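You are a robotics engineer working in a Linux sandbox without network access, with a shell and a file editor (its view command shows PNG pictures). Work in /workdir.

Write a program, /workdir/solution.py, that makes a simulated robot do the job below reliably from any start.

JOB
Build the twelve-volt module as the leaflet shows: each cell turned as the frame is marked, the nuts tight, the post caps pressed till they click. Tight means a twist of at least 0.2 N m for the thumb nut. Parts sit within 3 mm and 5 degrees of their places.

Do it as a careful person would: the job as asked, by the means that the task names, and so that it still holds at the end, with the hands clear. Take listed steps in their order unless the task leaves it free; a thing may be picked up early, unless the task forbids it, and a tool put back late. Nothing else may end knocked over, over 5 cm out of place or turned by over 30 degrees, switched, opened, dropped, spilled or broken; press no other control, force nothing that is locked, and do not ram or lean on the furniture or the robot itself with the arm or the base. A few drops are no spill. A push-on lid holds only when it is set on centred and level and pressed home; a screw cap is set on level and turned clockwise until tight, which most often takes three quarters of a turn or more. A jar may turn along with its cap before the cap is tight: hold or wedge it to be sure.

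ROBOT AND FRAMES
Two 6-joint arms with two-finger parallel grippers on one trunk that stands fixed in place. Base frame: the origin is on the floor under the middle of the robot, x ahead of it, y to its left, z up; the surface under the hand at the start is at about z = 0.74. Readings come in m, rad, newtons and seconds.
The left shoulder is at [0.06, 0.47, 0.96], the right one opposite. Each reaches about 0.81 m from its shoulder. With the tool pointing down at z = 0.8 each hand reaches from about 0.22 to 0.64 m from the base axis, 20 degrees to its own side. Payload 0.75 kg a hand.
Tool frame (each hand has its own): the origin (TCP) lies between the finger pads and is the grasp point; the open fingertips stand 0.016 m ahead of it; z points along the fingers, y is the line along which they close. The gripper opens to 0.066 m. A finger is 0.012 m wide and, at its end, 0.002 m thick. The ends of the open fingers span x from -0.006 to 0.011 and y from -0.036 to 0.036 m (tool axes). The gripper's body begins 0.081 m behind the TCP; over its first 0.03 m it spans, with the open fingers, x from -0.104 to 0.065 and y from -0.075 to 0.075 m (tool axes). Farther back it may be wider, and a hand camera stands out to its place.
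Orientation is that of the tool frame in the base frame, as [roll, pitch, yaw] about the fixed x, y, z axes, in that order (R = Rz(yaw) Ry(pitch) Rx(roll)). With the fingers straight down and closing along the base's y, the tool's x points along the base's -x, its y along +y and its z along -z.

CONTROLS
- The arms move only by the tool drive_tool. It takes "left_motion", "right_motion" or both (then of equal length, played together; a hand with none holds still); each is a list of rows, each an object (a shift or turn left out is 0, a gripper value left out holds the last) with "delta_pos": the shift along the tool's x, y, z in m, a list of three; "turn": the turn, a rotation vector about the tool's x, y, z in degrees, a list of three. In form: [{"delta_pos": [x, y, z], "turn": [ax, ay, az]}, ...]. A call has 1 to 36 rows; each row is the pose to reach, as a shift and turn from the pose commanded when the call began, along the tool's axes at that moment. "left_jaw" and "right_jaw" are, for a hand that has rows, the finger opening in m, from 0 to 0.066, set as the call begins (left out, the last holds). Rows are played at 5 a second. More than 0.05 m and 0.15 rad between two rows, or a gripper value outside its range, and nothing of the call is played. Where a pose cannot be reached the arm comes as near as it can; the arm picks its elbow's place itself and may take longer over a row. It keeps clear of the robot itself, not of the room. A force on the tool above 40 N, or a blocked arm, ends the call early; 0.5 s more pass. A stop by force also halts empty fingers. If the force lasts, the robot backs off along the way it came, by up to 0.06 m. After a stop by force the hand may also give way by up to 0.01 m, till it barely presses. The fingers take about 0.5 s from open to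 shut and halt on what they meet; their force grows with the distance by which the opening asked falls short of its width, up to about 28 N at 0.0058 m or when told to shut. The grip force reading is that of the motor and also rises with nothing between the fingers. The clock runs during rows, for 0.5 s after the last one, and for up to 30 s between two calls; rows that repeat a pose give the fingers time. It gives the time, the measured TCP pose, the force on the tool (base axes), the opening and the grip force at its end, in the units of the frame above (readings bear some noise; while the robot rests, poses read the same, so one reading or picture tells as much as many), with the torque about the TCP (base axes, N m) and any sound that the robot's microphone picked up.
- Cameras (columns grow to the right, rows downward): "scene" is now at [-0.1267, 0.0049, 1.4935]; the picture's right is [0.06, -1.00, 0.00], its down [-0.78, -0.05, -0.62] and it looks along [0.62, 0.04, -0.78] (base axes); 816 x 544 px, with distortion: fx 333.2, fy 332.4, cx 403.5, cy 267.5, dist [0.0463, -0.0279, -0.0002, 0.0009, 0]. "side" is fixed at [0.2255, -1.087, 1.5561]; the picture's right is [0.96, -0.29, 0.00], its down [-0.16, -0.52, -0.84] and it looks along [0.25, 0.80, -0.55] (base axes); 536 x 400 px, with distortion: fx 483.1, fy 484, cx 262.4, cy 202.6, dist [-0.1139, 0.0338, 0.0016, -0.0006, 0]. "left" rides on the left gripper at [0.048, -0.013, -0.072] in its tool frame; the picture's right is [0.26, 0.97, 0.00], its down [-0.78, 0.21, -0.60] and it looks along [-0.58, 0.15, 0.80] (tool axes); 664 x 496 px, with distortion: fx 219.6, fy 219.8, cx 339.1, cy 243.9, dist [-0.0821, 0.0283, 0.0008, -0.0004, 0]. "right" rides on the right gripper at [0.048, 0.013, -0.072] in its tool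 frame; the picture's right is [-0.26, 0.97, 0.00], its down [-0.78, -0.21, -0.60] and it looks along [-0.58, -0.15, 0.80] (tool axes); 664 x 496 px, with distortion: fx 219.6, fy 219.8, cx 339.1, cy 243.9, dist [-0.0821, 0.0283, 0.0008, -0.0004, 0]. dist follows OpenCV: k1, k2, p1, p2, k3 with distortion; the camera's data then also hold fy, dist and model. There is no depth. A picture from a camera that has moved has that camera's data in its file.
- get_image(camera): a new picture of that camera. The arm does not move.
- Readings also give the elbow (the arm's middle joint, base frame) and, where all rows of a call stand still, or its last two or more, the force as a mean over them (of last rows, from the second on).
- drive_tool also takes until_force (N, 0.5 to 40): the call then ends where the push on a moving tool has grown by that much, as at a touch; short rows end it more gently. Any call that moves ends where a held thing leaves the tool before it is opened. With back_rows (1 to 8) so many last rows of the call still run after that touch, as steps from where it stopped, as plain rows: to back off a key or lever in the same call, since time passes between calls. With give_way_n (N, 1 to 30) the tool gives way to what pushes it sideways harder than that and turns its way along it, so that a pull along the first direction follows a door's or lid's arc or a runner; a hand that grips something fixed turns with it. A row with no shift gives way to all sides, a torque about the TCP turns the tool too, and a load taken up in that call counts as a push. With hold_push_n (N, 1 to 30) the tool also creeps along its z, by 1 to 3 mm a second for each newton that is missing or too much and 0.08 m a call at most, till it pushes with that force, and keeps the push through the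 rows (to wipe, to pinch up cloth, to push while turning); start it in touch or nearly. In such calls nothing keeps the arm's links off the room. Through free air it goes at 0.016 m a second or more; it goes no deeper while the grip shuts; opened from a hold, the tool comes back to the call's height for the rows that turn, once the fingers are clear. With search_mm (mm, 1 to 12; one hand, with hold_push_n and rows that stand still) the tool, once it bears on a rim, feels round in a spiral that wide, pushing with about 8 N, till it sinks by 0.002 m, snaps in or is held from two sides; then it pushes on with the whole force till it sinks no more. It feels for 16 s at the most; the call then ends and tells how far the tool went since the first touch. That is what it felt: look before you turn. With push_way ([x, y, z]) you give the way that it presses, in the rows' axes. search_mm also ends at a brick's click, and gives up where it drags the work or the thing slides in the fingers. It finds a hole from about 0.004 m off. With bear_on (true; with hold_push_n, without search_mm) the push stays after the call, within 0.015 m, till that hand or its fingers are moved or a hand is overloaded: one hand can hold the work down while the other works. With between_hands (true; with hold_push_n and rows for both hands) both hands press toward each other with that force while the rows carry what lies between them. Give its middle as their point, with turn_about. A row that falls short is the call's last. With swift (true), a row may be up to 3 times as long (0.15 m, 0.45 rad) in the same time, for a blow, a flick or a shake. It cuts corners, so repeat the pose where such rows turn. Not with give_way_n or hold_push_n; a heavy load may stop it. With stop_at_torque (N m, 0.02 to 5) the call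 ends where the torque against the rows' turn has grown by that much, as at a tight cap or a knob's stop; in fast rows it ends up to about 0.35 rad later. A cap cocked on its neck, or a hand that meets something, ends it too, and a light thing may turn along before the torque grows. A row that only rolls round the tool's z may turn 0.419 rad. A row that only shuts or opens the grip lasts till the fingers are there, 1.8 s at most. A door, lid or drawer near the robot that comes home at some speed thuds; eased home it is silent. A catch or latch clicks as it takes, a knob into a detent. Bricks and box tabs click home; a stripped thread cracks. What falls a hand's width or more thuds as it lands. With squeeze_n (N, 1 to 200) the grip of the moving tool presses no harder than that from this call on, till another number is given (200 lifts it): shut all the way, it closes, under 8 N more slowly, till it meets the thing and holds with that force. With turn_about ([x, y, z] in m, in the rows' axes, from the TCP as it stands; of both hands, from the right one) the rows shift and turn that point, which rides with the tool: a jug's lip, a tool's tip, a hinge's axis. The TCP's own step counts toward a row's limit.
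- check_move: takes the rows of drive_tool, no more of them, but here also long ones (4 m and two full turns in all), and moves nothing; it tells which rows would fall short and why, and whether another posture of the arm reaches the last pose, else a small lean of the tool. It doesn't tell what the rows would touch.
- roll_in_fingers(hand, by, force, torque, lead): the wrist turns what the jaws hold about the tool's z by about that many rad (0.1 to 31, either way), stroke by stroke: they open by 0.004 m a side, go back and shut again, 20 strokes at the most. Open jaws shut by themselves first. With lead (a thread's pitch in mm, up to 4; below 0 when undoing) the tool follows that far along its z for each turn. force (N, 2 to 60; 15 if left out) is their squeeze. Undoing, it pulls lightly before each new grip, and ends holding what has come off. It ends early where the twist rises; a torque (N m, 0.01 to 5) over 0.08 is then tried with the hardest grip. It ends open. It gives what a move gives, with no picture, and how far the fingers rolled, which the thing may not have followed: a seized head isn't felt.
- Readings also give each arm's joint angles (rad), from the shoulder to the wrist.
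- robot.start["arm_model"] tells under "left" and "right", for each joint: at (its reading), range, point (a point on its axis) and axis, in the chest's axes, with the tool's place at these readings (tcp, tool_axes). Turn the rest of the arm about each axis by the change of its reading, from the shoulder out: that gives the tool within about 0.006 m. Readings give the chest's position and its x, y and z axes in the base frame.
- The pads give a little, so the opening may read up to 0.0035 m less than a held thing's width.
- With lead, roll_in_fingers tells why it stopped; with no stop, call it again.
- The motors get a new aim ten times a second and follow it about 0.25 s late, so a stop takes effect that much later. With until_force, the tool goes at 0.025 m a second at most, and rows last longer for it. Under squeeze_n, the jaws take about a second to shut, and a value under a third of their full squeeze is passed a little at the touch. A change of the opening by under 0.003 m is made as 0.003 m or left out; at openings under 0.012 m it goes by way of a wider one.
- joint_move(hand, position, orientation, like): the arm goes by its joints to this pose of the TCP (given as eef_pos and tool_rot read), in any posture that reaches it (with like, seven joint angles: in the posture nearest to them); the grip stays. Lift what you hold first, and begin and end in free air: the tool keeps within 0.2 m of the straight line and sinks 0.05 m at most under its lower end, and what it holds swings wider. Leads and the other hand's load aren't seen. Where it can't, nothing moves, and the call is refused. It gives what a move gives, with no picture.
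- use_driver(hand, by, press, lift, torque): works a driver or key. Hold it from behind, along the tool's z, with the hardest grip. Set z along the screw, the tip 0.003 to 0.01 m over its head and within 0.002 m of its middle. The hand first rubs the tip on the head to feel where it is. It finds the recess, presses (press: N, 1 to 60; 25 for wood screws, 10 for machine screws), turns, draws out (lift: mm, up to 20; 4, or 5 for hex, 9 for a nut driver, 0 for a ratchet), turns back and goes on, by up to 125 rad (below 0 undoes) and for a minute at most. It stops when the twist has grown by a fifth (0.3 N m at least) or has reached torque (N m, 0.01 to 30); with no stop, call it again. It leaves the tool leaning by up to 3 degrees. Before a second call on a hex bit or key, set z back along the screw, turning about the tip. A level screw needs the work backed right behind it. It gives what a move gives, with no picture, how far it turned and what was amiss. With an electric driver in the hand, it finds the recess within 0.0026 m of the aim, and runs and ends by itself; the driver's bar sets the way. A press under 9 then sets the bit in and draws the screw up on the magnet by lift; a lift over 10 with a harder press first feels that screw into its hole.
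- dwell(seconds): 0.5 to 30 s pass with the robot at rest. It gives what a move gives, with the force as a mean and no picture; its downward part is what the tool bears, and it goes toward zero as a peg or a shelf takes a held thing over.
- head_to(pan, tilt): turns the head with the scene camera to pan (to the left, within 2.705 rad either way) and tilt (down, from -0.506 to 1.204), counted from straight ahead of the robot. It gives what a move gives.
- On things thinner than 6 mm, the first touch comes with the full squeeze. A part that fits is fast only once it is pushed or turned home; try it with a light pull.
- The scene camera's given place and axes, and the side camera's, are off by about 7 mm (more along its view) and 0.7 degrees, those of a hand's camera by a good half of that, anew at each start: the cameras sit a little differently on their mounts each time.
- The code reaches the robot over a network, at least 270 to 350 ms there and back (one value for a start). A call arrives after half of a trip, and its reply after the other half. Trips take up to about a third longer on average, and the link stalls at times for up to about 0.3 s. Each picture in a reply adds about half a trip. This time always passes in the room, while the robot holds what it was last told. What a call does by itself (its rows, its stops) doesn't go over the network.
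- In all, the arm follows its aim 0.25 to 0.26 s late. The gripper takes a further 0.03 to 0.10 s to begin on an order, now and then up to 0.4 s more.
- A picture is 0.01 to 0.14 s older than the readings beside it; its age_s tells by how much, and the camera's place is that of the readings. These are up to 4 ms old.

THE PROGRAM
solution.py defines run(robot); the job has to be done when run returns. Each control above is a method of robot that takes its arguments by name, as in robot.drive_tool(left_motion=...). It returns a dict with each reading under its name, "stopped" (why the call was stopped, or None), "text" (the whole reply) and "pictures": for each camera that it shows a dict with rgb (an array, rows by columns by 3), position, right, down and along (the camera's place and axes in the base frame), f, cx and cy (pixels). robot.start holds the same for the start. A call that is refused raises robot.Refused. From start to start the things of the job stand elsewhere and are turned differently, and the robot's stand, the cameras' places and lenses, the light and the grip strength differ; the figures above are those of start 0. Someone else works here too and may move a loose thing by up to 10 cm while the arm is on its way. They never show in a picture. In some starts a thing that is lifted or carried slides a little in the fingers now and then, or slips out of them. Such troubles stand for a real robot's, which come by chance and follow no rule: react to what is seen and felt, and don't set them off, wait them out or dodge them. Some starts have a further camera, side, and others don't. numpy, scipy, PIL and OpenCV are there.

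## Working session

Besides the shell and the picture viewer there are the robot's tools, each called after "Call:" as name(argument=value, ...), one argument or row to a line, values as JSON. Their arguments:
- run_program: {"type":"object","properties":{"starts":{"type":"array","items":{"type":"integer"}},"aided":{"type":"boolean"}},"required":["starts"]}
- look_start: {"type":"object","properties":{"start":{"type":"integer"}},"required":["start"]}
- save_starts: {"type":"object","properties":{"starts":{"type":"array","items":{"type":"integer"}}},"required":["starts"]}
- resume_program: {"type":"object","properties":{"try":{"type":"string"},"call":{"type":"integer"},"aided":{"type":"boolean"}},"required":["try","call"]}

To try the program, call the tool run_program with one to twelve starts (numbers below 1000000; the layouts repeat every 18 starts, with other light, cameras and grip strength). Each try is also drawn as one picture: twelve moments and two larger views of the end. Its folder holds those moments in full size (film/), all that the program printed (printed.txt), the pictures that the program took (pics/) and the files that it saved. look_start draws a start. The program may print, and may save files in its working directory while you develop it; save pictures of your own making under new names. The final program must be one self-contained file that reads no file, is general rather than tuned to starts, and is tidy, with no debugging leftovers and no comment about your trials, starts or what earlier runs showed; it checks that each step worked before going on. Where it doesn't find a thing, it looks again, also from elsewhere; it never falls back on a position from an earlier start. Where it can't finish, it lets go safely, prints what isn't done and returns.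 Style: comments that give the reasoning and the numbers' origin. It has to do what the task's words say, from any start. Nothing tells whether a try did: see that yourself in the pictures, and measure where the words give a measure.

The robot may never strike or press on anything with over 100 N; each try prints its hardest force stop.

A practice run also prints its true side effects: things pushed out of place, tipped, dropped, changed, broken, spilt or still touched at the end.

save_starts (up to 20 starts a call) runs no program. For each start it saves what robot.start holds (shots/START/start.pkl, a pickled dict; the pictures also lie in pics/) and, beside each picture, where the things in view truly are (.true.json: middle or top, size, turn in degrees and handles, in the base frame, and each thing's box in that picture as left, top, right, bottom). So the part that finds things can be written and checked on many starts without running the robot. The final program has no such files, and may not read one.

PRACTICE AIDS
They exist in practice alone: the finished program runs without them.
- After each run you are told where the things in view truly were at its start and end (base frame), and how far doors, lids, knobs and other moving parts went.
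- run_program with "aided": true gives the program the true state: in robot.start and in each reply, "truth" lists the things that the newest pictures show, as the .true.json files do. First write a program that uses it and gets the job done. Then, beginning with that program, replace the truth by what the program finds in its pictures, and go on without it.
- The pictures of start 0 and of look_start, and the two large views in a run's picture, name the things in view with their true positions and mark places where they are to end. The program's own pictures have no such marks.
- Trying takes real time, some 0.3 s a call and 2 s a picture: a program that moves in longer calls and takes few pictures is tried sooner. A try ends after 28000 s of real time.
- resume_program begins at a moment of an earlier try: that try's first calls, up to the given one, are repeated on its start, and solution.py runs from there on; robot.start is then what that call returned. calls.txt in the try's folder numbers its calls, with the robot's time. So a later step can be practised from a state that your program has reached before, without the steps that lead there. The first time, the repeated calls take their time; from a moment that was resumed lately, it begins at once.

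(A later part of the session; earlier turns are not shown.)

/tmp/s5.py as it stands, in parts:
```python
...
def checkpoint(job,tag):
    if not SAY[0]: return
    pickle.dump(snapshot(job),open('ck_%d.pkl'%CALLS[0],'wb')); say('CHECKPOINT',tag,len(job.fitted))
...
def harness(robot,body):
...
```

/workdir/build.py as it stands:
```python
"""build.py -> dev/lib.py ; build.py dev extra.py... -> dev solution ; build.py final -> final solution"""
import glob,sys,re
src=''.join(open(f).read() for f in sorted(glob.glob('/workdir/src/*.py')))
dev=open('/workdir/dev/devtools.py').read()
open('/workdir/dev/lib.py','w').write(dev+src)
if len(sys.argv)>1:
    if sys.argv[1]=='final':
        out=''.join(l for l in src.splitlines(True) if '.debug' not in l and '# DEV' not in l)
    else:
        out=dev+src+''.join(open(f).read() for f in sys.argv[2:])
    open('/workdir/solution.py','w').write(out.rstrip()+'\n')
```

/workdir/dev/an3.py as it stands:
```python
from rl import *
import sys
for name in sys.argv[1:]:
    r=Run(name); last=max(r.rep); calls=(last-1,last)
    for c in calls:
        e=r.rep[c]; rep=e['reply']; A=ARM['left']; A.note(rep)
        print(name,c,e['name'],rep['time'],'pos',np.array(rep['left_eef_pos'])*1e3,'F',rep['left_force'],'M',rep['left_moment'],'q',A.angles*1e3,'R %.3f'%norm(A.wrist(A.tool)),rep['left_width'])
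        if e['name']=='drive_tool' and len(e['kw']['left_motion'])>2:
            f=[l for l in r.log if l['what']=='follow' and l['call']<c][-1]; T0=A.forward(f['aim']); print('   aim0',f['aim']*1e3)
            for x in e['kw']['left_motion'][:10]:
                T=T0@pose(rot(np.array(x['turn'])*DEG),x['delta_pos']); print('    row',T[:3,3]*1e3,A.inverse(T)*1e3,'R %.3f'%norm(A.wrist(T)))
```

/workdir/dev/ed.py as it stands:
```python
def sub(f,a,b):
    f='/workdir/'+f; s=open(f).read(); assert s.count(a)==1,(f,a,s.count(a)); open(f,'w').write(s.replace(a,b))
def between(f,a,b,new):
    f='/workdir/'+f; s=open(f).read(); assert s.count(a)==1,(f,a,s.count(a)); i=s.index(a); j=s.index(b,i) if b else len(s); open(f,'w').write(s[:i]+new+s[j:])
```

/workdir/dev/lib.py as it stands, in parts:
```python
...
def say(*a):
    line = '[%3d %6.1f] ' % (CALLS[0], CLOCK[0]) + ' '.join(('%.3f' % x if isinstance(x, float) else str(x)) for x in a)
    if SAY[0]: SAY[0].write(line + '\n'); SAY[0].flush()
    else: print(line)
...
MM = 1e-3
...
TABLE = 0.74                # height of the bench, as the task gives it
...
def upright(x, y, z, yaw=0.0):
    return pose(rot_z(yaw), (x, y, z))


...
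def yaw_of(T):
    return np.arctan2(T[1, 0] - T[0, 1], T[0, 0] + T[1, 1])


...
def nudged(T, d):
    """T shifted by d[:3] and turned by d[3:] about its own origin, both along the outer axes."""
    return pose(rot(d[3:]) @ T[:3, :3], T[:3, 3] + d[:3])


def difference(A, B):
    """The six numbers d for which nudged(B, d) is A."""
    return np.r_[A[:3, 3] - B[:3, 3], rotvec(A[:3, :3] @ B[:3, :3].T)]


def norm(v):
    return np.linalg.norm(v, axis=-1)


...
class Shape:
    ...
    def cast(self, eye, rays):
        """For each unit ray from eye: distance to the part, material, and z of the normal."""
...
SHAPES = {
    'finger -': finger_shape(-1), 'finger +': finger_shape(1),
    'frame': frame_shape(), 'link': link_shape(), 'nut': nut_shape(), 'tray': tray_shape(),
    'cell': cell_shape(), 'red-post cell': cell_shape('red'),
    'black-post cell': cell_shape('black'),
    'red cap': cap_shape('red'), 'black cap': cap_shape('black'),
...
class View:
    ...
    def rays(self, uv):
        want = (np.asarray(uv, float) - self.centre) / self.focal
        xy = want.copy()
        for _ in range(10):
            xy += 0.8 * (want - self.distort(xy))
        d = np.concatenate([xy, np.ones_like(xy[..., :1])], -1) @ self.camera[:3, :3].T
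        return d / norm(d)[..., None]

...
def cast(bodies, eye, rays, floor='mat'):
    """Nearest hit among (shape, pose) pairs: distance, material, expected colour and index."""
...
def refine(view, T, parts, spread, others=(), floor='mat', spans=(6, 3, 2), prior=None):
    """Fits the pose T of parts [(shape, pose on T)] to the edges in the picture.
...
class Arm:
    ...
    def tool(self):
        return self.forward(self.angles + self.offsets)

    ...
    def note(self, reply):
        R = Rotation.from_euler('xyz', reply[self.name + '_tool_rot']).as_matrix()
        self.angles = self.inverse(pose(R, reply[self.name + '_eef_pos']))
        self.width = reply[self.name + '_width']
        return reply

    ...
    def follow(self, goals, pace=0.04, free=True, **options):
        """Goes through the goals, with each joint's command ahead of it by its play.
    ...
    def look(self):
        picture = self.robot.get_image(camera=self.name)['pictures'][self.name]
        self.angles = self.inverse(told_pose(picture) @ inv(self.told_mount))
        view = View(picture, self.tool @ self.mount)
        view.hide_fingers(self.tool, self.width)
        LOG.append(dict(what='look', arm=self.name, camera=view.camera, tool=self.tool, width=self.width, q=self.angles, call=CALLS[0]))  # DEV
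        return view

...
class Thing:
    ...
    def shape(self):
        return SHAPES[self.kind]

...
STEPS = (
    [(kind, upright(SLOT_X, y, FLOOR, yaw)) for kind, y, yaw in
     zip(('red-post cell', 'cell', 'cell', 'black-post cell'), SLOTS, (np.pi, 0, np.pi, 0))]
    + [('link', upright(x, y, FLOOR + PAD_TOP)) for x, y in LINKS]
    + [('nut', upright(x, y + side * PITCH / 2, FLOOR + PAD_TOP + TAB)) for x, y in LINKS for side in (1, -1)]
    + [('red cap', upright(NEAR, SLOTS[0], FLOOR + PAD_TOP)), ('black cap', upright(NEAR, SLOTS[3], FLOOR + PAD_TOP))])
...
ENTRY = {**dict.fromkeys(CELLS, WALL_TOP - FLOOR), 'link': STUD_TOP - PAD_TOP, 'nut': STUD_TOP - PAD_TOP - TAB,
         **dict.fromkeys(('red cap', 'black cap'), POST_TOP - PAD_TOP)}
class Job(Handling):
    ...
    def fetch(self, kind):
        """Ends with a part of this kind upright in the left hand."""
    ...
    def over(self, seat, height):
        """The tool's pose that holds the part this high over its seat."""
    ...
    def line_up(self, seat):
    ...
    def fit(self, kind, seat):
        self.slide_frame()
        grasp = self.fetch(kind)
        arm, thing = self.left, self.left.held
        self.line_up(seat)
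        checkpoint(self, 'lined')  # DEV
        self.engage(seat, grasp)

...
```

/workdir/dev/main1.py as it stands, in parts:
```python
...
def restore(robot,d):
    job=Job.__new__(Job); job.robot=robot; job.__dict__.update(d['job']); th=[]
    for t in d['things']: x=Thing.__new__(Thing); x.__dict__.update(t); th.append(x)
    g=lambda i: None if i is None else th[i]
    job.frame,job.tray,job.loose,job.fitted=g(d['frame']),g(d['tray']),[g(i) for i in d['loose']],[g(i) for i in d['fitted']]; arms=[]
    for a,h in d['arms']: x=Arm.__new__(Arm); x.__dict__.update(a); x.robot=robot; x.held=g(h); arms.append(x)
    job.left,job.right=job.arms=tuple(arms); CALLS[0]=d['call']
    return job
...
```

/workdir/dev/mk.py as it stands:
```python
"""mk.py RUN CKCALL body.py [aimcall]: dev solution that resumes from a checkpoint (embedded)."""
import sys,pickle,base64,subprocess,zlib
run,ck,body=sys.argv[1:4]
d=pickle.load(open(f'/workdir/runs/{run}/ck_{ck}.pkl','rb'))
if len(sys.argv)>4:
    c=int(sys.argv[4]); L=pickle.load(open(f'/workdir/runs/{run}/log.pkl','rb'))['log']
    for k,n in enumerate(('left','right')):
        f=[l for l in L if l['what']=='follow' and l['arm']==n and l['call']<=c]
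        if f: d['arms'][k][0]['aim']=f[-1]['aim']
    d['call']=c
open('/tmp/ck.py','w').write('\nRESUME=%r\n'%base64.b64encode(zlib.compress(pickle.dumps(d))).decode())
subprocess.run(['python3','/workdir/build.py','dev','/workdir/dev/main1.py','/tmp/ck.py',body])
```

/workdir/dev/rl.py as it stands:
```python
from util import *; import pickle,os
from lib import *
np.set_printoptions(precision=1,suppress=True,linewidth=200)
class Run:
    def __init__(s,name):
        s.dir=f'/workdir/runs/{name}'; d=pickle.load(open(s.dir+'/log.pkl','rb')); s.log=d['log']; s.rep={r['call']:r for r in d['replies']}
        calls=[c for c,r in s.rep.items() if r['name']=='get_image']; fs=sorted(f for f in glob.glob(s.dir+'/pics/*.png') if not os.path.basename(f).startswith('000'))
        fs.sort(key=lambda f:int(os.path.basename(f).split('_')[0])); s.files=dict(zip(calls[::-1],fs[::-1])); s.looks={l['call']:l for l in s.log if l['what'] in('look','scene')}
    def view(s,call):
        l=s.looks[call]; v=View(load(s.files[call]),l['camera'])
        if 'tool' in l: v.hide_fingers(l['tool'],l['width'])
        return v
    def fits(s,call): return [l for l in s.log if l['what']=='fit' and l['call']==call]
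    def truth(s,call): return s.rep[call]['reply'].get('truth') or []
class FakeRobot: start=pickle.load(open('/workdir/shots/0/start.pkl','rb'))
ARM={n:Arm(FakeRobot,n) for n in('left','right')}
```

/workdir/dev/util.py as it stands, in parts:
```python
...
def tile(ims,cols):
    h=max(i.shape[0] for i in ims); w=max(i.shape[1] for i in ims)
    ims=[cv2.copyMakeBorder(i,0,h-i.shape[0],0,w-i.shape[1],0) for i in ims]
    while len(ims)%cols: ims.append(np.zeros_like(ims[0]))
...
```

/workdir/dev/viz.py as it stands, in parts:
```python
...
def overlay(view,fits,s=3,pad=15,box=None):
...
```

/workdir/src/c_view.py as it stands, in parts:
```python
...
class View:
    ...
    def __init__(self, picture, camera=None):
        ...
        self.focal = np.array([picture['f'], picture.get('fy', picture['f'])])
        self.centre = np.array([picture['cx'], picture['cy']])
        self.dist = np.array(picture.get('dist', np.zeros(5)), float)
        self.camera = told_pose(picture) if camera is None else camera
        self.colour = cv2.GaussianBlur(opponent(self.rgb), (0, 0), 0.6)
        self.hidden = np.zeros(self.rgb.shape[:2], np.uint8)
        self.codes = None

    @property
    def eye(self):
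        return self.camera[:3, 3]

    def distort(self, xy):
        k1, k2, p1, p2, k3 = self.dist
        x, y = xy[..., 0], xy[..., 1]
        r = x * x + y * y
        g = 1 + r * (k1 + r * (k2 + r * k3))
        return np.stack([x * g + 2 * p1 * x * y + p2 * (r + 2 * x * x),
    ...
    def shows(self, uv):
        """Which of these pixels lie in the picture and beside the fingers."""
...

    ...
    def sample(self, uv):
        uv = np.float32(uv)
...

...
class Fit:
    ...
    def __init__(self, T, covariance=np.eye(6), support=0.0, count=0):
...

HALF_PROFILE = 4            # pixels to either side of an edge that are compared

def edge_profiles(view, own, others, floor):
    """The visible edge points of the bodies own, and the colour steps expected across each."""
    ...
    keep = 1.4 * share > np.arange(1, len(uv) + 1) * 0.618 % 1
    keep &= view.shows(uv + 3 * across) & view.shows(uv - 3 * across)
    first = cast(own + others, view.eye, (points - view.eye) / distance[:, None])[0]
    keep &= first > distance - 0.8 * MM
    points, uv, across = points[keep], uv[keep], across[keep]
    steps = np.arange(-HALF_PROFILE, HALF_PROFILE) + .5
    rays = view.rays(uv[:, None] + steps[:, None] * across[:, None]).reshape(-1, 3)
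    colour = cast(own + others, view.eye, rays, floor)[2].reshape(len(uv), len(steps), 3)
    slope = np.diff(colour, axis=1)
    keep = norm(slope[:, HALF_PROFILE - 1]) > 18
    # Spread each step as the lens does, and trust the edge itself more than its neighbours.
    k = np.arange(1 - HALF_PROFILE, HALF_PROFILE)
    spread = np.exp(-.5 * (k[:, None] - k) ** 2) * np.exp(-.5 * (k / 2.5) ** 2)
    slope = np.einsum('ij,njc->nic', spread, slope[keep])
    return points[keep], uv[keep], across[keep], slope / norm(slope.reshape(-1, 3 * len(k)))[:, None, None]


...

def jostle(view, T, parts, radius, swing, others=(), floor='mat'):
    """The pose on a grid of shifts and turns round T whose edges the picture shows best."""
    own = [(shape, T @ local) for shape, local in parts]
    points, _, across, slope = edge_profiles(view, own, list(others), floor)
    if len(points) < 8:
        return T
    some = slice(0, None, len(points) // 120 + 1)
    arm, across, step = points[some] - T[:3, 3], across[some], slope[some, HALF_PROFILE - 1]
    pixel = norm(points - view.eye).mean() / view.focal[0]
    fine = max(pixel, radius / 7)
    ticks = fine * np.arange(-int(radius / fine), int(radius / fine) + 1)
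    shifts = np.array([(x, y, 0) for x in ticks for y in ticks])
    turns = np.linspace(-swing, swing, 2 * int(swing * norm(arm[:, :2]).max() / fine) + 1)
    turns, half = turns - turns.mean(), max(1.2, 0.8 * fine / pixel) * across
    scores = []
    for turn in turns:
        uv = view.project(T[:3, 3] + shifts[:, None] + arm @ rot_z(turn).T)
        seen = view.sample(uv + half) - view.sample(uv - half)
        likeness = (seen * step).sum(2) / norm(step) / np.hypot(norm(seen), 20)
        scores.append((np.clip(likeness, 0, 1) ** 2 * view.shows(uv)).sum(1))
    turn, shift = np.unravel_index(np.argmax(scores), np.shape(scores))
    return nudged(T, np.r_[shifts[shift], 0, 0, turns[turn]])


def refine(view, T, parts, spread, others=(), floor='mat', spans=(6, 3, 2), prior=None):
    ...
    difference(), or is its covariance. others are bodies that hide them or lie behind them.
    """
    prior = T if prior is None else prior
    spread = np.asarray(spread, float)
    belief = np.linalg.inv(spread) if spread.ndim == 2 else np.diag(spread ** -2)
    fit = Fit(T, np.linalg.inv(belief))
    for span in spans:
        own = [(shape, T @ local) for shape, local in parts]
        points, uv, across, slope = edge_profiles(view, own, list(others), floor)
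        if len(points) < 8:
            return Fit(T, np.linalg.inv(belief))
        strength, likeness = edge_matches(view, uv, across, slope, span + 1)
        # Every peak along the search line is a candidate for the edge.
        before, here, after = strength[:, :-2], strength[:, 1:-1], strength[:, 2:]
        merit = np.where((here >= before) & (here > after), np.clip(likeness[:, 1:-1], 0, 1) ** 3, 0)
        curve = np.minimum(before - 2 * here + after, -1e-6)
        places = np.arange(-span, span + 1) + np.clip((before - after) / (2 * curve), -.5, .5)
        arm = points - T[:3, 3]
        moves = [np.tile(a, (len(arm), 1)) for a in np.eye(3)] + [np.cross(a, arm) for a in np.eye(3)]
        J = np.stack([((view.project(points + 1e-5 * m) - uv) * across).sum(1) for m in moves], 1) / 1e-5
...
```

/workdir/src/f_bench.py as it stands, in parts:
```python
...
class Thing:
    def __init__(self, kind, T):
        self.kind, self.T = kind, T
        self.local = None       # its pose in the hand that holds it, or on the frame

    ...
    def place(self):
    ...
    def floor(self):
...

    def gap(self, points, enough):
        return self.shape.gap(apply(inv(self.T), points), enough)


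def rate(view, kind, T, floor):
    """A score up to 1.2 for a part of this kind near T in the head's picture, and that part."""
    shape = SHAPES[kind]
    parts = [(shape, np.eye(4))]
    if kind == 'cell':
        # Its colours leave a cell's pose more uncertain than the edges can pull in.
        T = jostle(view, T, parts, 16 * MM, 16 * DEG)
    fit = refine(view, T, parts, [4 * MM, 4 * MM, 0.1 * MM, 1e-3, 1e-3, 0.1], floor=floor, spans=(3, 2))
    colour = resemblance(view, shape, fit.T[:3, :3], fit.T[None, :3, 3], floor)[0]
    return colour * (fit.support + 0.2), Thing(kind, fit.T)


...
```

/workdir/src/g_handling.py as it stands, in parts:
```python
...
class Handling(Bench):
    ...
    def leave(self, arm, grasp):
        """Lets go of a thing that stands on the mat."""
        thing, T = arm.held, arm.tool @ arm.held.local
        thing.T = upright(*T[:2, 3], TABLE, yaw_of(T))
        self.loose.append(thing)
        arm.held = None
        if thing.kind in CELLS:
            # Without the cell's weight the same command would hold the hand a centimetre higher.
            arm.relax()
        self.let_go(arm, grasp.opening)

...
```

```bash
cd /workdir/runs; grep -v seen 015_start0/say.txt | awk '/CHECKPOINT step 4/{f=1} f' | grep -v "^  File\|^    " | cut -c1-150 | awk '/CHECKPOINT step 5/{g=1} /CHECKPOINT step 7/{g=0} !g' ; for s in 1 5 3; do echo; grep -v seen 015_start$s/say.txt | grep -B9 Traceback | cut -c1-170; done; grep -h "down" 015_start*/say.txt | grep -v "set down"
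```

```text
[186  370.8] CHECKPOINT step 4
[186  370.8] carry link right 0 [ 440.79 -370.48  740.  ] -> [320. -20. 740.]
[189  381.1]    direct link 0.963 107 [-0.99  6.9   1.54  0.12  0.33 -0.67]
[191  383.3]    direct link 1.000 105 [-0.25 -0.09 -0.64 -0.31 -0.03  0.07]
[192  385.3]    at grasp link [-1.83  0.35 -1.15 -0.19  0.58 -0.13]
[193  386.7]    shut 0.018 27.900
[195  392.8]    held link 0.812 80 [ 0.35 -0.06  1.6   0.18 -1.09 -0.55]
[196  394.8]    set down link [ 1.35  1.02  0.03  0.35 -0.26  0.15]
[198  398.8] take link [321.35 -18.98 740.  ]
[201  408.8]    direct link 0.829 105 [-0.84 -1.67  1.02  0.03  0.07 -0.05]
[203  410.8]    direct link 0.857 105 [-0.27  0.03 -0.3  -0.16 -0.03  0.  ]
[204  412.9]    at grasp link [ 0.36 -0.68  0.12  0.06 -0.04  0.15]
[205  414.4]    shut 0.018 27.600
[207  419.9]    direct frame 0.818 363 [ 0.43  1.54  0.12  0.38 -0.47  0.08]
[207  419.9]    held link 0.725 80 [-0.24 -0.    0.3  -0.25 -0.8   0.16]
[207  419.9]    line up [ 1.23  1.05 19.79 -1.18  0.06 -0.46]
[209  422.1]    direct frame 0.828 349 [ 0.07  0.27 -0.21  0.04 -0.09  0.03]
[209  422.1]    held link 0.650 80 [-0.22  0.05  0.29  0.02  0.05 -0.21]
[209  422.1]    line up [ 0.23 -0.91 -0.08 -0.23  0.13 -0.01]
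[209  422.1] CHECKPOINT lined 4
[210  424.7]    down 0.654 [3.3, -2.1, 14.0] 0.018
[214  428.9]    direct frame 0.701 535 [-0.35 -0.35  0.55 -0.02  0.33 -0.04]
[214  428.9]    learn left [ 0.    0.    0.01  0.15 -0.5   0.  ] 2.051
[214  428.9] truth [('module fr', [0.398, 0.17, 0.762], -98.0, 0), ('sleeved c', [0.649, -0.275, 0.747], -112.0, 0), ('sleeved c', [0.625, -0.39, 0.74
[278  560.6] CHECKPOINT step 7
[278  560.6] carry nut right 0 [ 523.81 -170.63  744.01] -> [320. -20. 740.]
[281  571.1]    direct nut 1.000 67 [-1.22  2.06  0.83  0.08 -0.01 -0.01]
[283  573.1]    direct nut 0.870 69 [-0.32 -0.01  0.27 -0.02  0.2  -0.01]
[284  575.1]    at grasp nut [ 0.2   1.22 -1.36 -0.15  0.    0.15]
[285  576.6]    shut 0.024 27.800
[287  580.5]    held nut 0.889 45 [-0.59  0.17  1.32 -0.17  0.42  0.  ]
[288  582.5]    set down nut [ 0.66  0.44  0.22  0.44 -0.07 -0.02]
[290  586.6] take nut [320.66 -19.56 740.  ]
[293  596.3]    direct nut 0.940 67 [-1.23 -0.98  2.92  0.09  0.09  0.  ]
[295  598.4]    direct nut 0.353 68 [-0.77  0.57  1.92  0.1   0.08  0.  ]
[295  598.4]    spot 0.030 0.162 0.338 68 [-0.75  0.56  1.87  0.1   0.08 -0.02]
[295  598.4]    spot 0.030 0.148 0.180 61 [-26.58  -4.58   1.52  -0.07  -0.01   0.  ]
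[295  598.4]    spot 0.140 0.518 0.109 46 [-49.07 -48.43   1.41  -0.1   -0.16  -0.01]
[295  598.4]    spot 0.140 0.454 0.000 42 [-55.93 -61.02   0.98  -0.07  -0.01   0.02]
[295  598.4]    spot 0.140 0.441 0.097 72 [-74.7    1.1    0.82  -0.05  -0.07  -0.03]
[295  598.4]    spot 0.140 0.436 0.177 62 [-54.51  30.92  -1.7   -0.15   0.03  -0.02]
[295  598.4] Traceback (most recent call last):


[221  437.5] CHECKPOINT step 5
[221  437.5] carry link right 0 [ 417.55 -377.48  740.  ] -> [320. -20. 740.]
[224  444.9]    direct link 0.419 105 [ 1.27  3.03  1.51  0.25 -0.05  0.75]
[224  444.9]    spot 0.030 0.579 0.419 105 [ 1.27  3.03  1.51  0.25 -0.05  0.77]
[224  444.9]    spot 0.030 0.474 0.271 107 [  4.43 -16.7    0.66   0.01  -0.14   1.26]
[224  444.9]    spot 0.030 0.373 0.206 107 [  4.7  -22.48  -1.72  -0.06   0.04  -0.94]
[224  444.9]    spot 0.140 0.579 0.419 105 [ 1.27  3.03  1.51  0.25 -0.05  0.77]
[224  444.9]    spot 0.140 0.474 0.271 107 [  4.43 -16.7    0.66   0.01  -0.14   1.26]
[224  444.9]    spot 0.140 0.359 0.215 107 [  4.8  -22.49  -1.57  -0.05   0.04  -0.67]
[224  444.9] Traceback (most recent call last):

[247  494.3]    set down nut [-1.11  1.07  0.58 -0.01 -0.17 -0.06]
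[249  497.6] take nut [318.89 301.07 740.  ]
[251  501.6]    direct nut 0.851 67 [-2.66 -2.25  3.75  0.03  0.08 -0.02]
[253  503.8]    direct nut 0.333 69 [-0.12  0.08  0.18 -0.04 -0.08  0.  ]
[253  503.8]    spot 0.030 0.185 0.319 69 [-0.13  0.1   0.22 -0.04 -0.08 -0.  ]
[253  503.8]    spot 0.140 0.511 0.309 68 [-61.68 -22.84   8.19  -0.11   0.08  -0.1 ]
[253  503.8]    spot 0.140 0.472 0.178 73 [-54.12 -50.25  -0.07  -0.17  -0.25  -0.07]
[253  503.8]    spot 0.140 0.418 0.452 31 [141.87 -36.28   0.68  -0.01   0.11  -0.03]
[253  503.8]    spot 0.140 0.408 0.043 70 [ -34.12 -101.17   -0.14   -0.2    -0.07   -0.03]
[253  503.8] Traceback (most recent call last):

[ 83  180.2]    shut 0.034 32.700
[ 85  192.9]    drawn [ 1.13 -3.47 -1.68 -0.94 -0.3   0.31]
[ 88  197.1] take red-post cell [521.13 216.53 740.  ]
[ 90  201.0]    direct red-post cell 0.981 159 [ 1.33  2.96 -0.44  0.09  0.13  0.51]
[ 92  203.3]    direct red-post cell 0.909 154 [ 0.06 -0.27 -0.24 -0.   -0.17 -0.06]
[ 94  206.8]    at grasp red-post cell [-0.3  -0.19  0.09 -0.38 -0.07 -0.03]
[ 95  208.3]    shut 0.034 32.300
[ 96  211.0] STOPPED drive_tool stopped in row 7 (left hand): the held thing left the tool; the commanded pose is now the measured one
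[ 96  211.0] TEXT drive_tool stopped in row 7 (left hand): the held thing left the tool; the commanded pose is now the measured one
[ 96  211.0] Traceback (most recent call last):
[115  241.7]    down 0.477 [0.8, -0.2, 12.5] 0.034
[130  266.8]    down -0.070 [1.2, 0.7, 11.3] 0.034
[146  297.3]    down -0.352 [2.9, -2.7, 12.7] 0.034
[182  366.9]    down -0.929 [1.5, -0.9, 8.8] 0.034
[210  424.7]    down 0.654 [3.3, -2.1, 14.0] 0.018
[238  483.7]    down 0.865 [1.3, -0.5, 13.6] 0.018
[274  557.0]    down 2.538 [1.7, -1.1, 15.0] 0.018
[108  230.3]    down -0.552 [-1.5, 1.4, 12.0] 0.034
[130  268.8]    down 0.290 [2.6, -0.9, 12.3] 0.034
[164  327.8]    down 0.478 [-1.3, -0.4, 10.5] 0.034
[184  367.0]    down -2.976 [4.5, -2.8, 3.8] 0.034
[217  433.8]    down 3.037 [-4.1, 2.5, 10.2] 0.018
[ 78  156.4]    down 0.539 [1.6, -1.3, 10.5] 0.034
[ 95  189.1]    down -0.295 [-0.1, -0.1, 9.5] 0.034
[124  248.8]    down -0.142 [2.9, -1.9, 8.2] 0.034
[140  282.2]    down -0.806 [1.4, -3.1, 8.4] 0.034
[169  340.2]    down 1.461 [4.2, -2.8, 16.3] 0.018
[201  402.6]    down 1.717 [1.0, 0.1, 12.5] 0.018
[233  465.0]    down 1.254 [-7.7, 6.2, 7.5] 0.018
```

```bash
cd /workdir/dev; cat > v2.py <<'E'
from rl import *; from viz import *
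import sys
def B(l): return [(SHAPES[k],T) for k,T in l]
ims=[]
for a in sys.argv[2:]:
    n,c,*o=a.split(':'); r=Run(n); c=int(c); v=r.view(c); fs=[]
    for f in r.fits(c):
        if o and o[0] not in f['kind']: continue
        T=f['T'] if f['support']>.5 else f['prior']
        g=refine(v,T,B(f['parts']),[.003,.003,.002,.01,.01,.03],B(f['others']),f['floor'],spans=(8,4,2)); fs.append(g); print(a,f['kind'],'%.2f %.2f'%(f['support'],g.support),g.count)
    ims.append(overlay(v,fs,s=int(sys.argv[1].split('x')[1]),pad=25))
cv2.imwrite('/tmp/v.png',tile(ims,int(sys.argv[1].split('x')[0])))
E
python3 v2.py 3x420 015_start0:295 015_start0:293 015_start0:283 015_start1:224 015_start0:203 015_start0:209:link 015_start0:287 015_start5:253 015_start0:195
```

```text
015_start0:295 nut 0.35 0.32 68
015_start0:293 nut 0.94 0.94 68
015_start0:283 nut 0.87 0.87 69
015_start1:224 link 0.42 0.42 105
015_start0:203 link 0.86 0.86 105
015_start0:209:link link 0.65 0.66 80
015_start0:287 nut 0.89 0.89 45
015_start5:253 nut 0.45 0.33 69
015_start0:195 link 0.81 0.82 80
```

View /tmp/v.png

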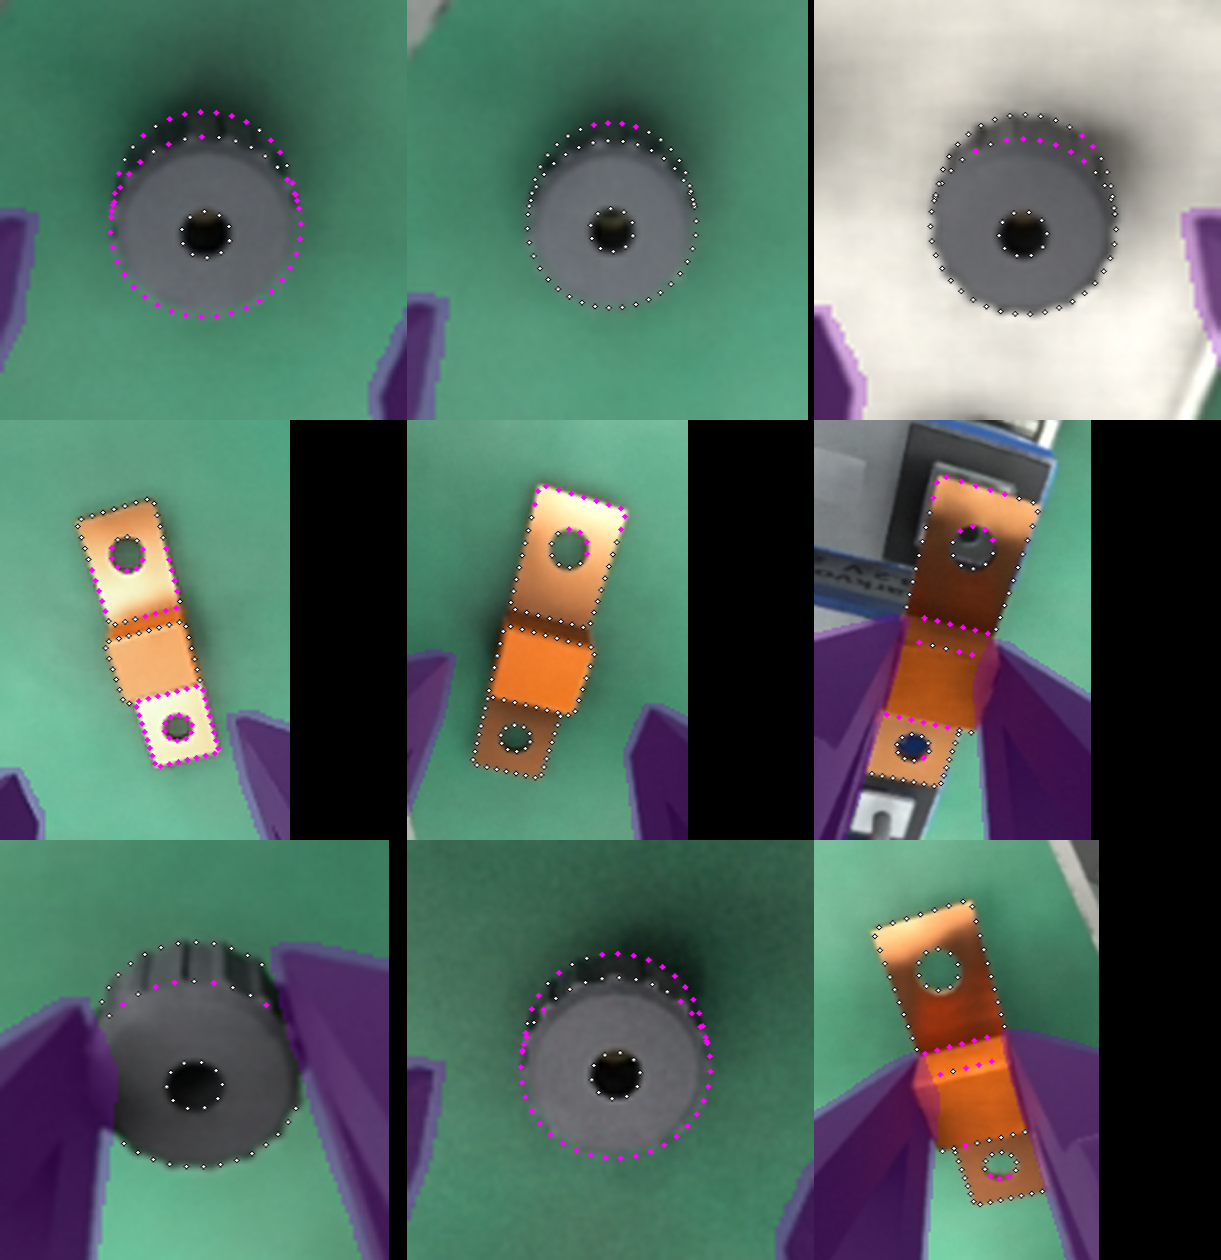

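```bash
cd /workdir; python3 - <<'E'
import sys; sys.path.insert(0,'/workdir/dev')
from ed import *
f='src/c_view.py'
between(f,"    slope = np.diff(colour, axis=1)\n","def jostle",'''    keep = norm(colour[:, HALF_PROFILE] - colour[:, HALF_PROFILE - 1]) > 18
    # Shadow and glare change how bright one side is against the other, so three ratios are tried.
    light = np.array([1, 1 / GLARE, GLARE])[:, None, None, None] ** np.sign(steps)[:, None]
    # Spread each step as the lens does, and trust the edge itself more than its neighbours.
    k = np.arange(1 - HALF_PROFILE, HALF_PROFILE)
    spread = np.exp(-.5 * (k[:, None] - k) ** 2) * np.exp(-.5 * (k / 2.5) ** 2)
    slopes = spread @ np.diff(light * colour[keep], axis=2)
    slopes /= np.sqrt((slopes ** 2).sum((2, 3), keepdims=True))
    return points[keep], uv[keep], across[keep], slopes


def edge_matches(view, uv, across, slopes, span):
    """For each edge point, strength and likeness of the picture's step at shifts up to span."""
    steps = np.arange(-HALF_PROFILE - span, HALF_PROFILE + span) + .5
    seen = np.diff(view.sample(uv[:, None] + steps[:, None] * across[:, None]), axis=1)
    windows = np.lib.stride_tricks.sliding_window_view(seen, slopes.shape[2], axis=1)
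    strength = np.einsum('nsck,hnkc,h->hns', windows, slopes, [1, DISCOUNT, DISCOUNT]).max(0)
    # The 6 is the level of the cameras' grain: fainter steps count for little.
    likeness = strength / np.sqrt((windows ** 2).sum((2, 3)) + 6 ** 2)
    free = view.shows(uv[:, None] + np.arange(-span, span + 1)[:, None] * across[:, None])
    return strength, np.where(free, likeness, 0)


''')
sub(f,"HALF_PROFILE = 4 ","GLARE, DISCOUNT = 1.35, 0.85\nHALF_PROFILE = 4 ")
sub(f,"points, _, across, slope = edge_profiles(view, own, list(others), floor)","points, _, across, slopes = edge_profiles(view, own, list(others), floor)")
sub(f,"slope[some, HALF_PROFILE - 1]","slopes[0, some, HALF_PROFILE - 1]")
sub(f,"points, uv, across, slope = edge_profiles","points, uv, across, slopes = edge_profiles")
sub(f,"edge_matches(view, uv, across, slope, span + 1)","edge_matches(view, uv, across, slopes, span + 1)")
E
python3 build.py; cd dev; cat > bm1.py <<'E'
from rl import *; import lib,sys,collections
def B(l): return [(SHAPES[k],T) for k,T in l]
rng=np.random.default_rng(0)
cases=[]
for n in sys.argv[2:]:
    r=Run(n)
    for f in r.log:
        if f['what']=='fit' and (f['kind']!='frame' or rng.random()<.4) and ('cell' not in f['kind'] or rng.random()<.4):
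            T=f['T'] if f['support']>.5 else f['prior']
            a=rng.uniform(0,6.28); d=rng.uniform(.012,.03)
            cases.append((r,f,T,np.r_[d*np.cos(a),d*np.sin(a),0,0,0,rng.normal()*.1]))
res=collections.defaultdict(list); V=eval(sys.argv[1])
for r,f,T,d in cases:
    v=r.view(f['call']); row=[]
    for lib.GLARE,lib.DISCOUNT in V:
        g=refine(v,T,B(f['parts']),[.003,.003,.002,.01,.01,.03],B(f['others']),f['floor'],spans=(8,4,2))
        w=refine(v,nudged(T,d),B(f['parts']),[.003,.003,.002,.01,.01,.03],B(f['others']),f['floor'],spans=(8,4,2))
        row.append((g.support,w.support if norm(w.T[:3,3]-T[:3,3])>.005 else np.nan,norm(g.T[:3,3]-T[:3,3])*1e3))
    res[f['kind'][-4:]+(' held' if f.get('held') else '')].append(row)
np.set_printoptions(precision=2)
for k,a in sorted(res.items()):
    a=np.array(a); print('%-10s %3d'%(k,len(a)),' | '.join('true %.2f %.2f wrong %.2f %.2f d %.1f'%(a[:,i,0].min(),np.median(a[:,i,0]),np.nanmedian(a[:,i,1]),np.nanmax(a[:,i,1]),a[:,i,2].max()) for i in range(len(V))))
E
(python3 bm1.py "[(1,1),(1.35,.85),(1.6,.85)]" 015_start0 015_start1 015_start3 015_start5 >/tmp/a.txt & python3 bm1.py "[(1.25,1),(1.35,.7),(1.6,.7)]" 015_start0 015_start1 015_start3 015_start5 > /tmp/b.txt; wait); cat /tmp/a.txt; echo; cat /tmp/b.txt
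```

```text
 cap        16 true 0.93 0.97 wrong 0.01 0.18 d 0.5 | true 0.93 0.97 wrong 0.02 0.25 d 0.5 | true 0.93 0.97 wrong 0.03 0.27 d 0.5
 cap held    8 true 0.79 1.00 wrong 0.00 0.11 d 0.3 | true 0.79 1.00 wrong 0.00 0.12 d 0.3 | true 0.79 1.00 wrong 0.00 0.13 d 0.3
cell        21 true 0.66 0.92 wrong 0.09 0.38 d 0.3 | true 0.87 0.95 wrong 0.10 0.42 d 0.7 | true 0.88 0.96 wrong 0.12 0.42 d 0.8
cell held   14 true 0.71 0.93 wrong 0.10 0.15 d 0.6 | true 0.86 0.95 wrong 0.13 0.20 d 0.8 | true 0.86 0.94 wrong 0.15 0.23 d 0.8
link        29 true 0.42 0.91 wrong 0.12 0.32 d 3.7 | true 0.78 0.99 wrong 0.13 0.40 d 3.6 | true 0.89 1.00 wrong 0.14 0.47 d 3.6
link held   29 true 0.62 0.71 wrong 0.12 0.49 d 0.4 | true 0.73 0.81 wrong 0.18 0.55 d 0.5 | true 0.78 0.88 wrong 0.19 0.55 d 0.5
nut          8 true 0.32 0.90 wrong 0.08 0.11 d 1.6 | true 0.39 0.90 wrong 0.10 0.13 d 1.5 | true 0.40 0.90 wrong 0.11 0.27 d 2.4
nut held     2 true 0.89 0.90 wrong 0.15 0.21 d 0.1 | true 0.89 0.93 wrong 0.23 0.26 d 0.2 | true 0.89 0.93 wrong 0.20 0.21 d 0.3
rame        40 true 0.56 0.82 wrong 0.12 0.49 d 0.5 | true 0.62 0.84 wrong 0.16 0.53 d 1.2 | true 0.64 0.85 wrong 0.18 0.63 d 1.4

 cap        16 true 0.95 0.97 wrong 0.03 0.25 d 0.8 | true 0.93 0.97 wrong 0.03 0.25 d 0.5 | true 0.93 0.97 wrong 0.01 0.22 d 0.5
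 cap held    8 true 0.82 1.00 wrong 0.01 0.12 d 0.3 | true 0.79 1.00 wrong 0.00 0.12 d 0.3 | true 0.79 1.00 wrong 0.01 0.12 d 0.3
cell        21 true 0.85 0.97 wrong 0.12 0.42 d 0.7 | true 0.79 0.94 wrong 0.09 0.38 d 0.7 | true 0.87 0.94 wrong 0.09 0.37 d 0.7
cell held   14 true 0.85 0.95 wrong 0.13 0.21 d 1.0 | true 0.81 0.94 wrong 0.11 0.19 d 0.7 | true 0.82 0.95 wrong 0.13 0.17 d 0.7
link        29 true 0.80 0.99 wrong 0.16 0.41 d 3.7 | true 0.66 0.94 wrong 0.13 0.35 d 3.6 | true 0.78 0.99 wrong 0.14 0.41 d 3.6
link held   29 true 0.71 0.81 wrong 0.19 0.46 d 0.7 | true 0.71 0.78 wrong 0.14 0.56 d 0.4 | true 0.73 0.84 wrong 0.14 0.51 d 0.4
nut          8 true 0.36 0.90 wrong 0.11 0.16 d 2.3 | true 0.34 0.90 wrong 0.09 0.16 d 1.6 | true 0.38 0.90 wrong 0.09 0.23 d 1.8
nut held     2 true 0.91 0.94 wrong 0.22 0.24 d 0.2 | true 0.89 0.92 wrong 0.22 0.24 d 0.2 | true 0.89 0.93 wrong 0.20 0.21 d 0.2
rame        40 true 0.65 0.85 wrong 0.17 0.61 d 1.1 | true 0.57 0.83 wrong 0.15 0.49 d 1.0 | true 0.59 0.84 wrong 0.15 0.61 d 1.2
```

```bash
cd /workdir/dev; cat > /tmp/p.py <<'E'
import sys; sys.path.insert(0,'/workdir/dev')
from rl import *
def B(l): return [(SHAPES[k],T) for k,T in l]
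r=Run('015_start0')
for c in (295,293):
    f=r.fits(c)[0]; v=r.view(c); g=refine(v,f['prior'],B(f['parts']),[.003,.003,.002,.01,.01,.03],B(f['others']),spans=(8,4,2))
    p,uv,ac,sl=edge_profiles(v,[(SHAPES['nut'],g.T)],[],'mat'); k=np.argmax(uv[:,1])
    st=np.arange(-6,6)+.5; print(v.sample((uv[k]+st[:,None]*ac[k])[None])[0].T); print((sl[0,k]*100).T)
    print(cast([(SHAPES['nut'],g.T)],v.eye,v.rays(uv[k]+st[:,None]*ac[k]))[2].T); print(edge_matches(v,uv,ac,sl,3)[1][k]*100)
E
python3 /tmp/p.py
```

```text
[[105.7 104.2 103.1 102.9 104.  105.8 107.9 108.8 108.1 107.  106.1 105. ]
 [-50.3 -49.2 -48.6 -47.1 -42.6 -33.8 -22.4 -12.6  -6.7  -4.2  -3.7  -3.7]
 [  2.1   2.3   2.3   2.2   2.6   3.2   4.3   5.4   6.1   6.4   6.5   6.5]]
[[ -0.3  -3.3 -13.2 -13.9   4.4   8.8   2.5]
 [  0.8   9.9  44.5  73.2  44.2   9.7   0.8]
 [  0.    0.5   2.5   4.5   3.4   1.2   0.2]]
[[125.3 125.3 125.3 125.3 125.3 125.3 106.6 122.3 122.3 122.3 122.3 122.3]
 [-52.8 -52.8 -52.8 -52.8 -52.8 -52.8  -0.6  -0.8  -0.8  -0.8  -0.8  -0.8]
 [  0.8   0.8   0.8   0.8   0.8   0.8   3.6   4.4   4.4   4.4   4.4   4.4]]
[29.  48.  71.5 83.9 76.  54.4 32.6]
[[111.2 109.7 109.2 109.  109.2 110.5 112.5 114.2 114.9 115.3 115.  114.3]
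 [-51.7 -50.6 -49.6 -47.5 -43.3 -35.2 -23.8 -13.4  -7.7  -5.5  -4.6  -4.1]
 [  2.8   2.8   2.5   2.1   2.    2.8   4.2   5.6   6.1   6.7   6.8   6.4]]
[[ -0.3  -3.3 -13.2 -13.9   4.4   8.8   2.5]
 [  0.8   9.9  44.5  73.2  44.2   9.7   0.8]
 [  0.    0.5   2.5   4.5   3.4   1.2   0.2]]
[[125.3 125.3 125.3 125.3 125.3 125.3 106.6 122.3 122.3 122.3 122.3 122.3]
 [-52.8 -52.8 -52.8 -52.8 -52.8 -52.8  -0.6  -0.8  -0.8  -0.8  -0.8  -0.8]
 [  0.8   0.8   0.8   0.8   0.8   0.8   3.6   4.4   4.4   4.4   4.4   4.4]]
[31.3 47.5 70.6 85.4 78.5 54.1 30.4]
```

```bash
cd /workdir; python3 - <<'E'
import sys; sys.path.insert(0,'/workdir/dev')
from ed import *
f='src/c_view.py'
sub(f,"GLARE, DISCOUNT = 1.35, 0.85\n","")
sub(f,"np.array([1, 1 / GLARE, GLARE])","np.array([1, 1 / 1.5, 1.5])")
sub(f,"[1, DISCOUNT, DISCOUNT]","[1, .85, .85]")
f='src/f_bench.py'
between(f,"    @property\n    def floor(self):","    def gap(self","")
sub(f,'''    def __init__(self, kind, T):
        self.kind, self.T = kind, T
''','''    def __init__(self, kind, T, floor='mat'):
        self.kind, self.T, self.floor = kind, T, floor
''')
sub(f,"Thing(kind, fit.T)\n","Thing(kind, fit.T, floor)\n")
sub('src/g_handling.py',"        thing.T = upright(*T[:2, 3], TABLE, yaw_of(T))\n","        thing.T, thing.floor = upright(*T[:2, 3], TABLE, yaw_of(T)), 'mat'\n")
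sub('dev/main1.py',"th.append(x)\n","th.append(x); x.__dict__.setdefault('floor','tray' if x.kind=='nut' and x.place[1]<-.03 else 'mat')\n")
E
python3 build.py; cd dev; python3 an3.py 015_start3 | cut -c1-200; python3 - <<'E'
from rl import *
r=Run('015_start3'); print(r.rep[96]['reply']['text']); print([ (t['name'],t['centre'],t['yaw'],t['tilt']) for t in r.truth(92) if 'red-post' in t['name']])
E
grep -h "shut" ../runs/015_start*/say.txt | awk '{print $(NF-1),$NF}' | sort | uniq -c | sort -k2 | awk '{printf "%s:%s ",$2,$3}'
```

```text
015_start3 95 drive_tool 208.3 pos [519.2 223.7 823. ] F [8.0, -4.0, 0.0] M [0.05, -0.01, -0.03] q [-494.8  751.9 1215.     6.9 1195.  -666.9] R 0.529 0.0337
015_start3 96 drive_tool 211.0 pos [520.4 222.1 871.4] F [3.2, -1.0, 0.2] M [0.06, 0.25, 0.01] q [-498.3  682.7 1172.    11.9 1289.5 -671.2] R 0.535 0.0
   aim0 [-498.8  708.3 1208.     7.  1197.5 -665.6]
    row [526.7 217.3 855.2] [-498.8  697.  1203.     7.  1198.5 -665.6] R 0.531
    row [528.8 216.1 862.7] [-498.8  685.7 1198.     7.  1199.4 -665.6] R 0.531
    row [528.3 216.4 870.2] [-498.8  675.  1191.3    7.  1216.8 -665.6] R 0.532
    row [527.8 216.7 877.7] [-498.8  664.3 1184.5    7.  1234.2 -665.6] R 0.533
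    row [527.3 216.9 885.3] [-498.9  654.5 1176.2    7.  1252.3 -665.6] R 0.535
    row [526.8 217.2 892.8] [-498.9  644.6 1167.8    7.  1270.4 -665.6] R 0.536
    row [525.8 217.7 907.9] [-498.9  626.8 1147.9    7.  1307.9 -665.6] R 0.538
    row [524.8 218.3 922.9] [-498.9  610.9 1124.7    7.  1346.7 -665.5] R 0.542
    row [523.5 219.2 917.8] [-498.5  612.8 1138.4    7.  1337.  -663.5] R 0.540
    row [518.9 219.5 918.2] [-502.2  596.4 1165.9    7.  1326.4 -661. ] R 0.536
time: 211.0
left_eef_pos: [0.5204, 0.2221, 0.8714]
left_tool_rot: [3.131, 0.005, -2.972]
left_force: [3.2, -1.0, 0.2]
left_moment: [0.06, 0.25, 0.01]
left_width: 0.0
left_gripper_force: 25.2
left_joint angles: [0.497, 0.682, 0.0, 1.173, -0.012, 1.288, 0.668]
left_elbow: [0.2669, 0.3579, 1.155]
right_eef_pos: [0.3148, -0.3396, 0.9445]
right_tool_rot: [3.114, 0.005, -2.756]
right_force: [-0.1, 1.1, 0.3]
right_moment: [-0.01, -0.01, 0.0]
right_width: 0.066
right_gripper_force: 0.1
right_joint angles: [0.456, -0.161, 0.0, 2.149, 0.03, 1.148, 0.056]
right_elbow: [0.0701, -0.4649, 1.266]
left joints allow a turn about the tool's z of: [3.665, -2.269]
chest position: [-0.0001, 0.0001, 0.9601]
chest axes: [[1.0, 0.0, 0.0], [0.0, 1.0, 0.0], [0.0, 0.0, 1.0]]
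head pan, tilt: [0.002, 0.869]
stopped in row 7 (left hand): the held thing left the tool; the commanded pose is now the measured one
[('red-post cell', [0.518, 0.222, 0.793], -81.0, 0)]
0.011:22.300 0.011:27.600 0.011:27.900 0.011:33.000 0.015:21.800 0.015:21.900 0.018:21.600 0.018:22.200 0.018:27.300 0.018:27.600 0.018:27.700 0.018:27.900 0.018:28.200 0.018:28.400 0.018:28.700 0.018:28.900 0.020:27.600 0.020:27.900 0.020:33.100 0.022:21.900 0.022:22.200 0.022:27.700 0.022:32.900 0.024:22.000 0.024:27.800 0.034:21.500 0.034:21.700 0.034:21.800 0.034:21.900 0.034:22.400 0.034:27.800 0.034:27.900 0.034:28.000 0.034:28.100 0.034:28.200 0.034:28.300 0.034:28.400 0.034:28.500 0.034:28.600 0.034:32.300 0.034:32.700 0.034:32.900 
```

```bash
cd /workdir; cat > dev/exp4.py <<'E'
def nut_truth(job,seat):
    p=(job.frame.T@seat)[:3,3]; c=[t for t in job.robot.truth if 'nut' in t['name']]
    t=min(c,key=lambda t:norm(np.array(t['centre'])-p)) if c else None
    return t and ((np.array(t['centre'])-p-[0,0,.009])*1e3,t['yaw'],t['tilt'])
def body(job):
    A=job.left; kind,seat=STEPS[7]; grasp=job.fetch(kind); job.line_up(seat); checkpoint(job,'lined')
    local=A.held.local
    def show(tag,r):
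        A.look(); say(tag,'tool',difference(A.tool@local,job.frame.T@seat)[:3]*1e3,'q',A.angles*1e3,'w %.4f'%A.width,r['left_force'],r['left_moment'],'truth',nut_truth(job,seat))
    r=A.follow([job.over(seat,ENTRY[kind]-6*MM)],pace=.006,free=False); show('down',r); checkpoint(job,'down')
    for by in (1.0,3,6.28,6.28,6.28,12.56,12.56,12.56,12.56):
        r=A.note(job.robot.roll_in_fingers(hand='left',by=by,lead=1.0,torque=.25,force=15)); show('roll %.1f'%by,r)
        if r['stopped']: break
def run(robot): harness(robot,body)
E
python3 dev/mk.py 015_start0 278 dev/exp4.py
```

```text
(no output)
```

Call:
resume_program(
  try="015_start0",
  call=278,
  aided=true,
)

```text
start 0: the program ran to its end; ended at 762 s after 39 calls; force stops 0; side effects: wj nut is still touched; wj link is still touched; picture: runs/016_start0/film.png
truly, at the start (base frame, m): module frame middle [0.538, 0.013, 0.762], turned -97.0 degrees; red-post cell middle [0.657, 0.208, 0.793], turned -78.0 degrees; two-stud cell middle [0.573, 0.277, 0.79], turned 82.0 degrees; two-stud cell middle [0.585, 0.367, 0.79], turned -96.0 degrees; black-post cell middle [0.719, 0.408, 0.793], turned -74.0 degrees; sleeved copper link middle [0.649, -0.275, 0.747], turned -112.0 degrees; sleeved copper link middle [0.625, -0.39, 0.747], turned -76.0 degrees; sleeved copper link middle [0.438, -0.364, 0.747], turned -71.0 degrees; thumb nut middle [0.522, -0.168, 0.753], turned -89.0 degrees; thumb nut middle [0.522, -0.218, 0.753], turned -89.0 degrees; thumb nut middle [0.523, -0.268, 0.753], turned -89.0 degrees; thumb nut middle [0.574, -0.168, 0.753], turned -89.0 degrees; thumb nut middle [0.574, -0.218, 0.753], turned -89.0 degrees; thumb nut middle [0.575, -0.268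, 0.753], turned -89.0 degrees; red post cap middle [0.403, 0.116, 0.753], turned -88.0 degrees; black post cap middle [0.39, 0.047, 0.753], turned -106.0 degrees
truly, at the end (base frame, m): module frame middle [0.398, 0.17, 0.762], turned -98.0 degrees; red-post cell middle [0.415, 0.238, 0.803], turned -98.0 degrees; two-stud cell middle [0.409, 0.193, 0.799], turned 82.0 degrees; two-stud cell middle [0.402, 0.147, 0.799], turned -98.0 degrees; black-post cell middle [0.395, 0.1, 0.802], turned 82.0 degrees; sleeved copper link middle [0.374, 0.173, 0.843], turned -98.0 degrees; sleeved copper link middle [0.431, 0.118, 0.842], turned 82.0 degrees; sleeved copper link middle [0.446, 0.212, 0.843], turned 82.0 degrees; thumb nut middle [0.447, 0.233, 0.852], turned 62.0 degrees; thumb nut middle [0.522, -0.218, 0.753], turned -89.0 degrees; thumb nut middle [0.523, -0.268, 0.753], turned -89.0 degrees; thumb nut middle [0.574, -0.168, 0.753], turned -89.0 degrees; thumb nut middle [0.574, -0.218, 0.753], turned -89.0 degrees; thumb nut middle [0.575, -0.268, 0.753], turned -89.0 degrees; red post cap middle [0.322, 0.36, 0.753], turned -60.0 degrees; black post cap middle [0.361, 0.4, 0.753], turned -76.0 degrees
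ended well at 761.1 317
```

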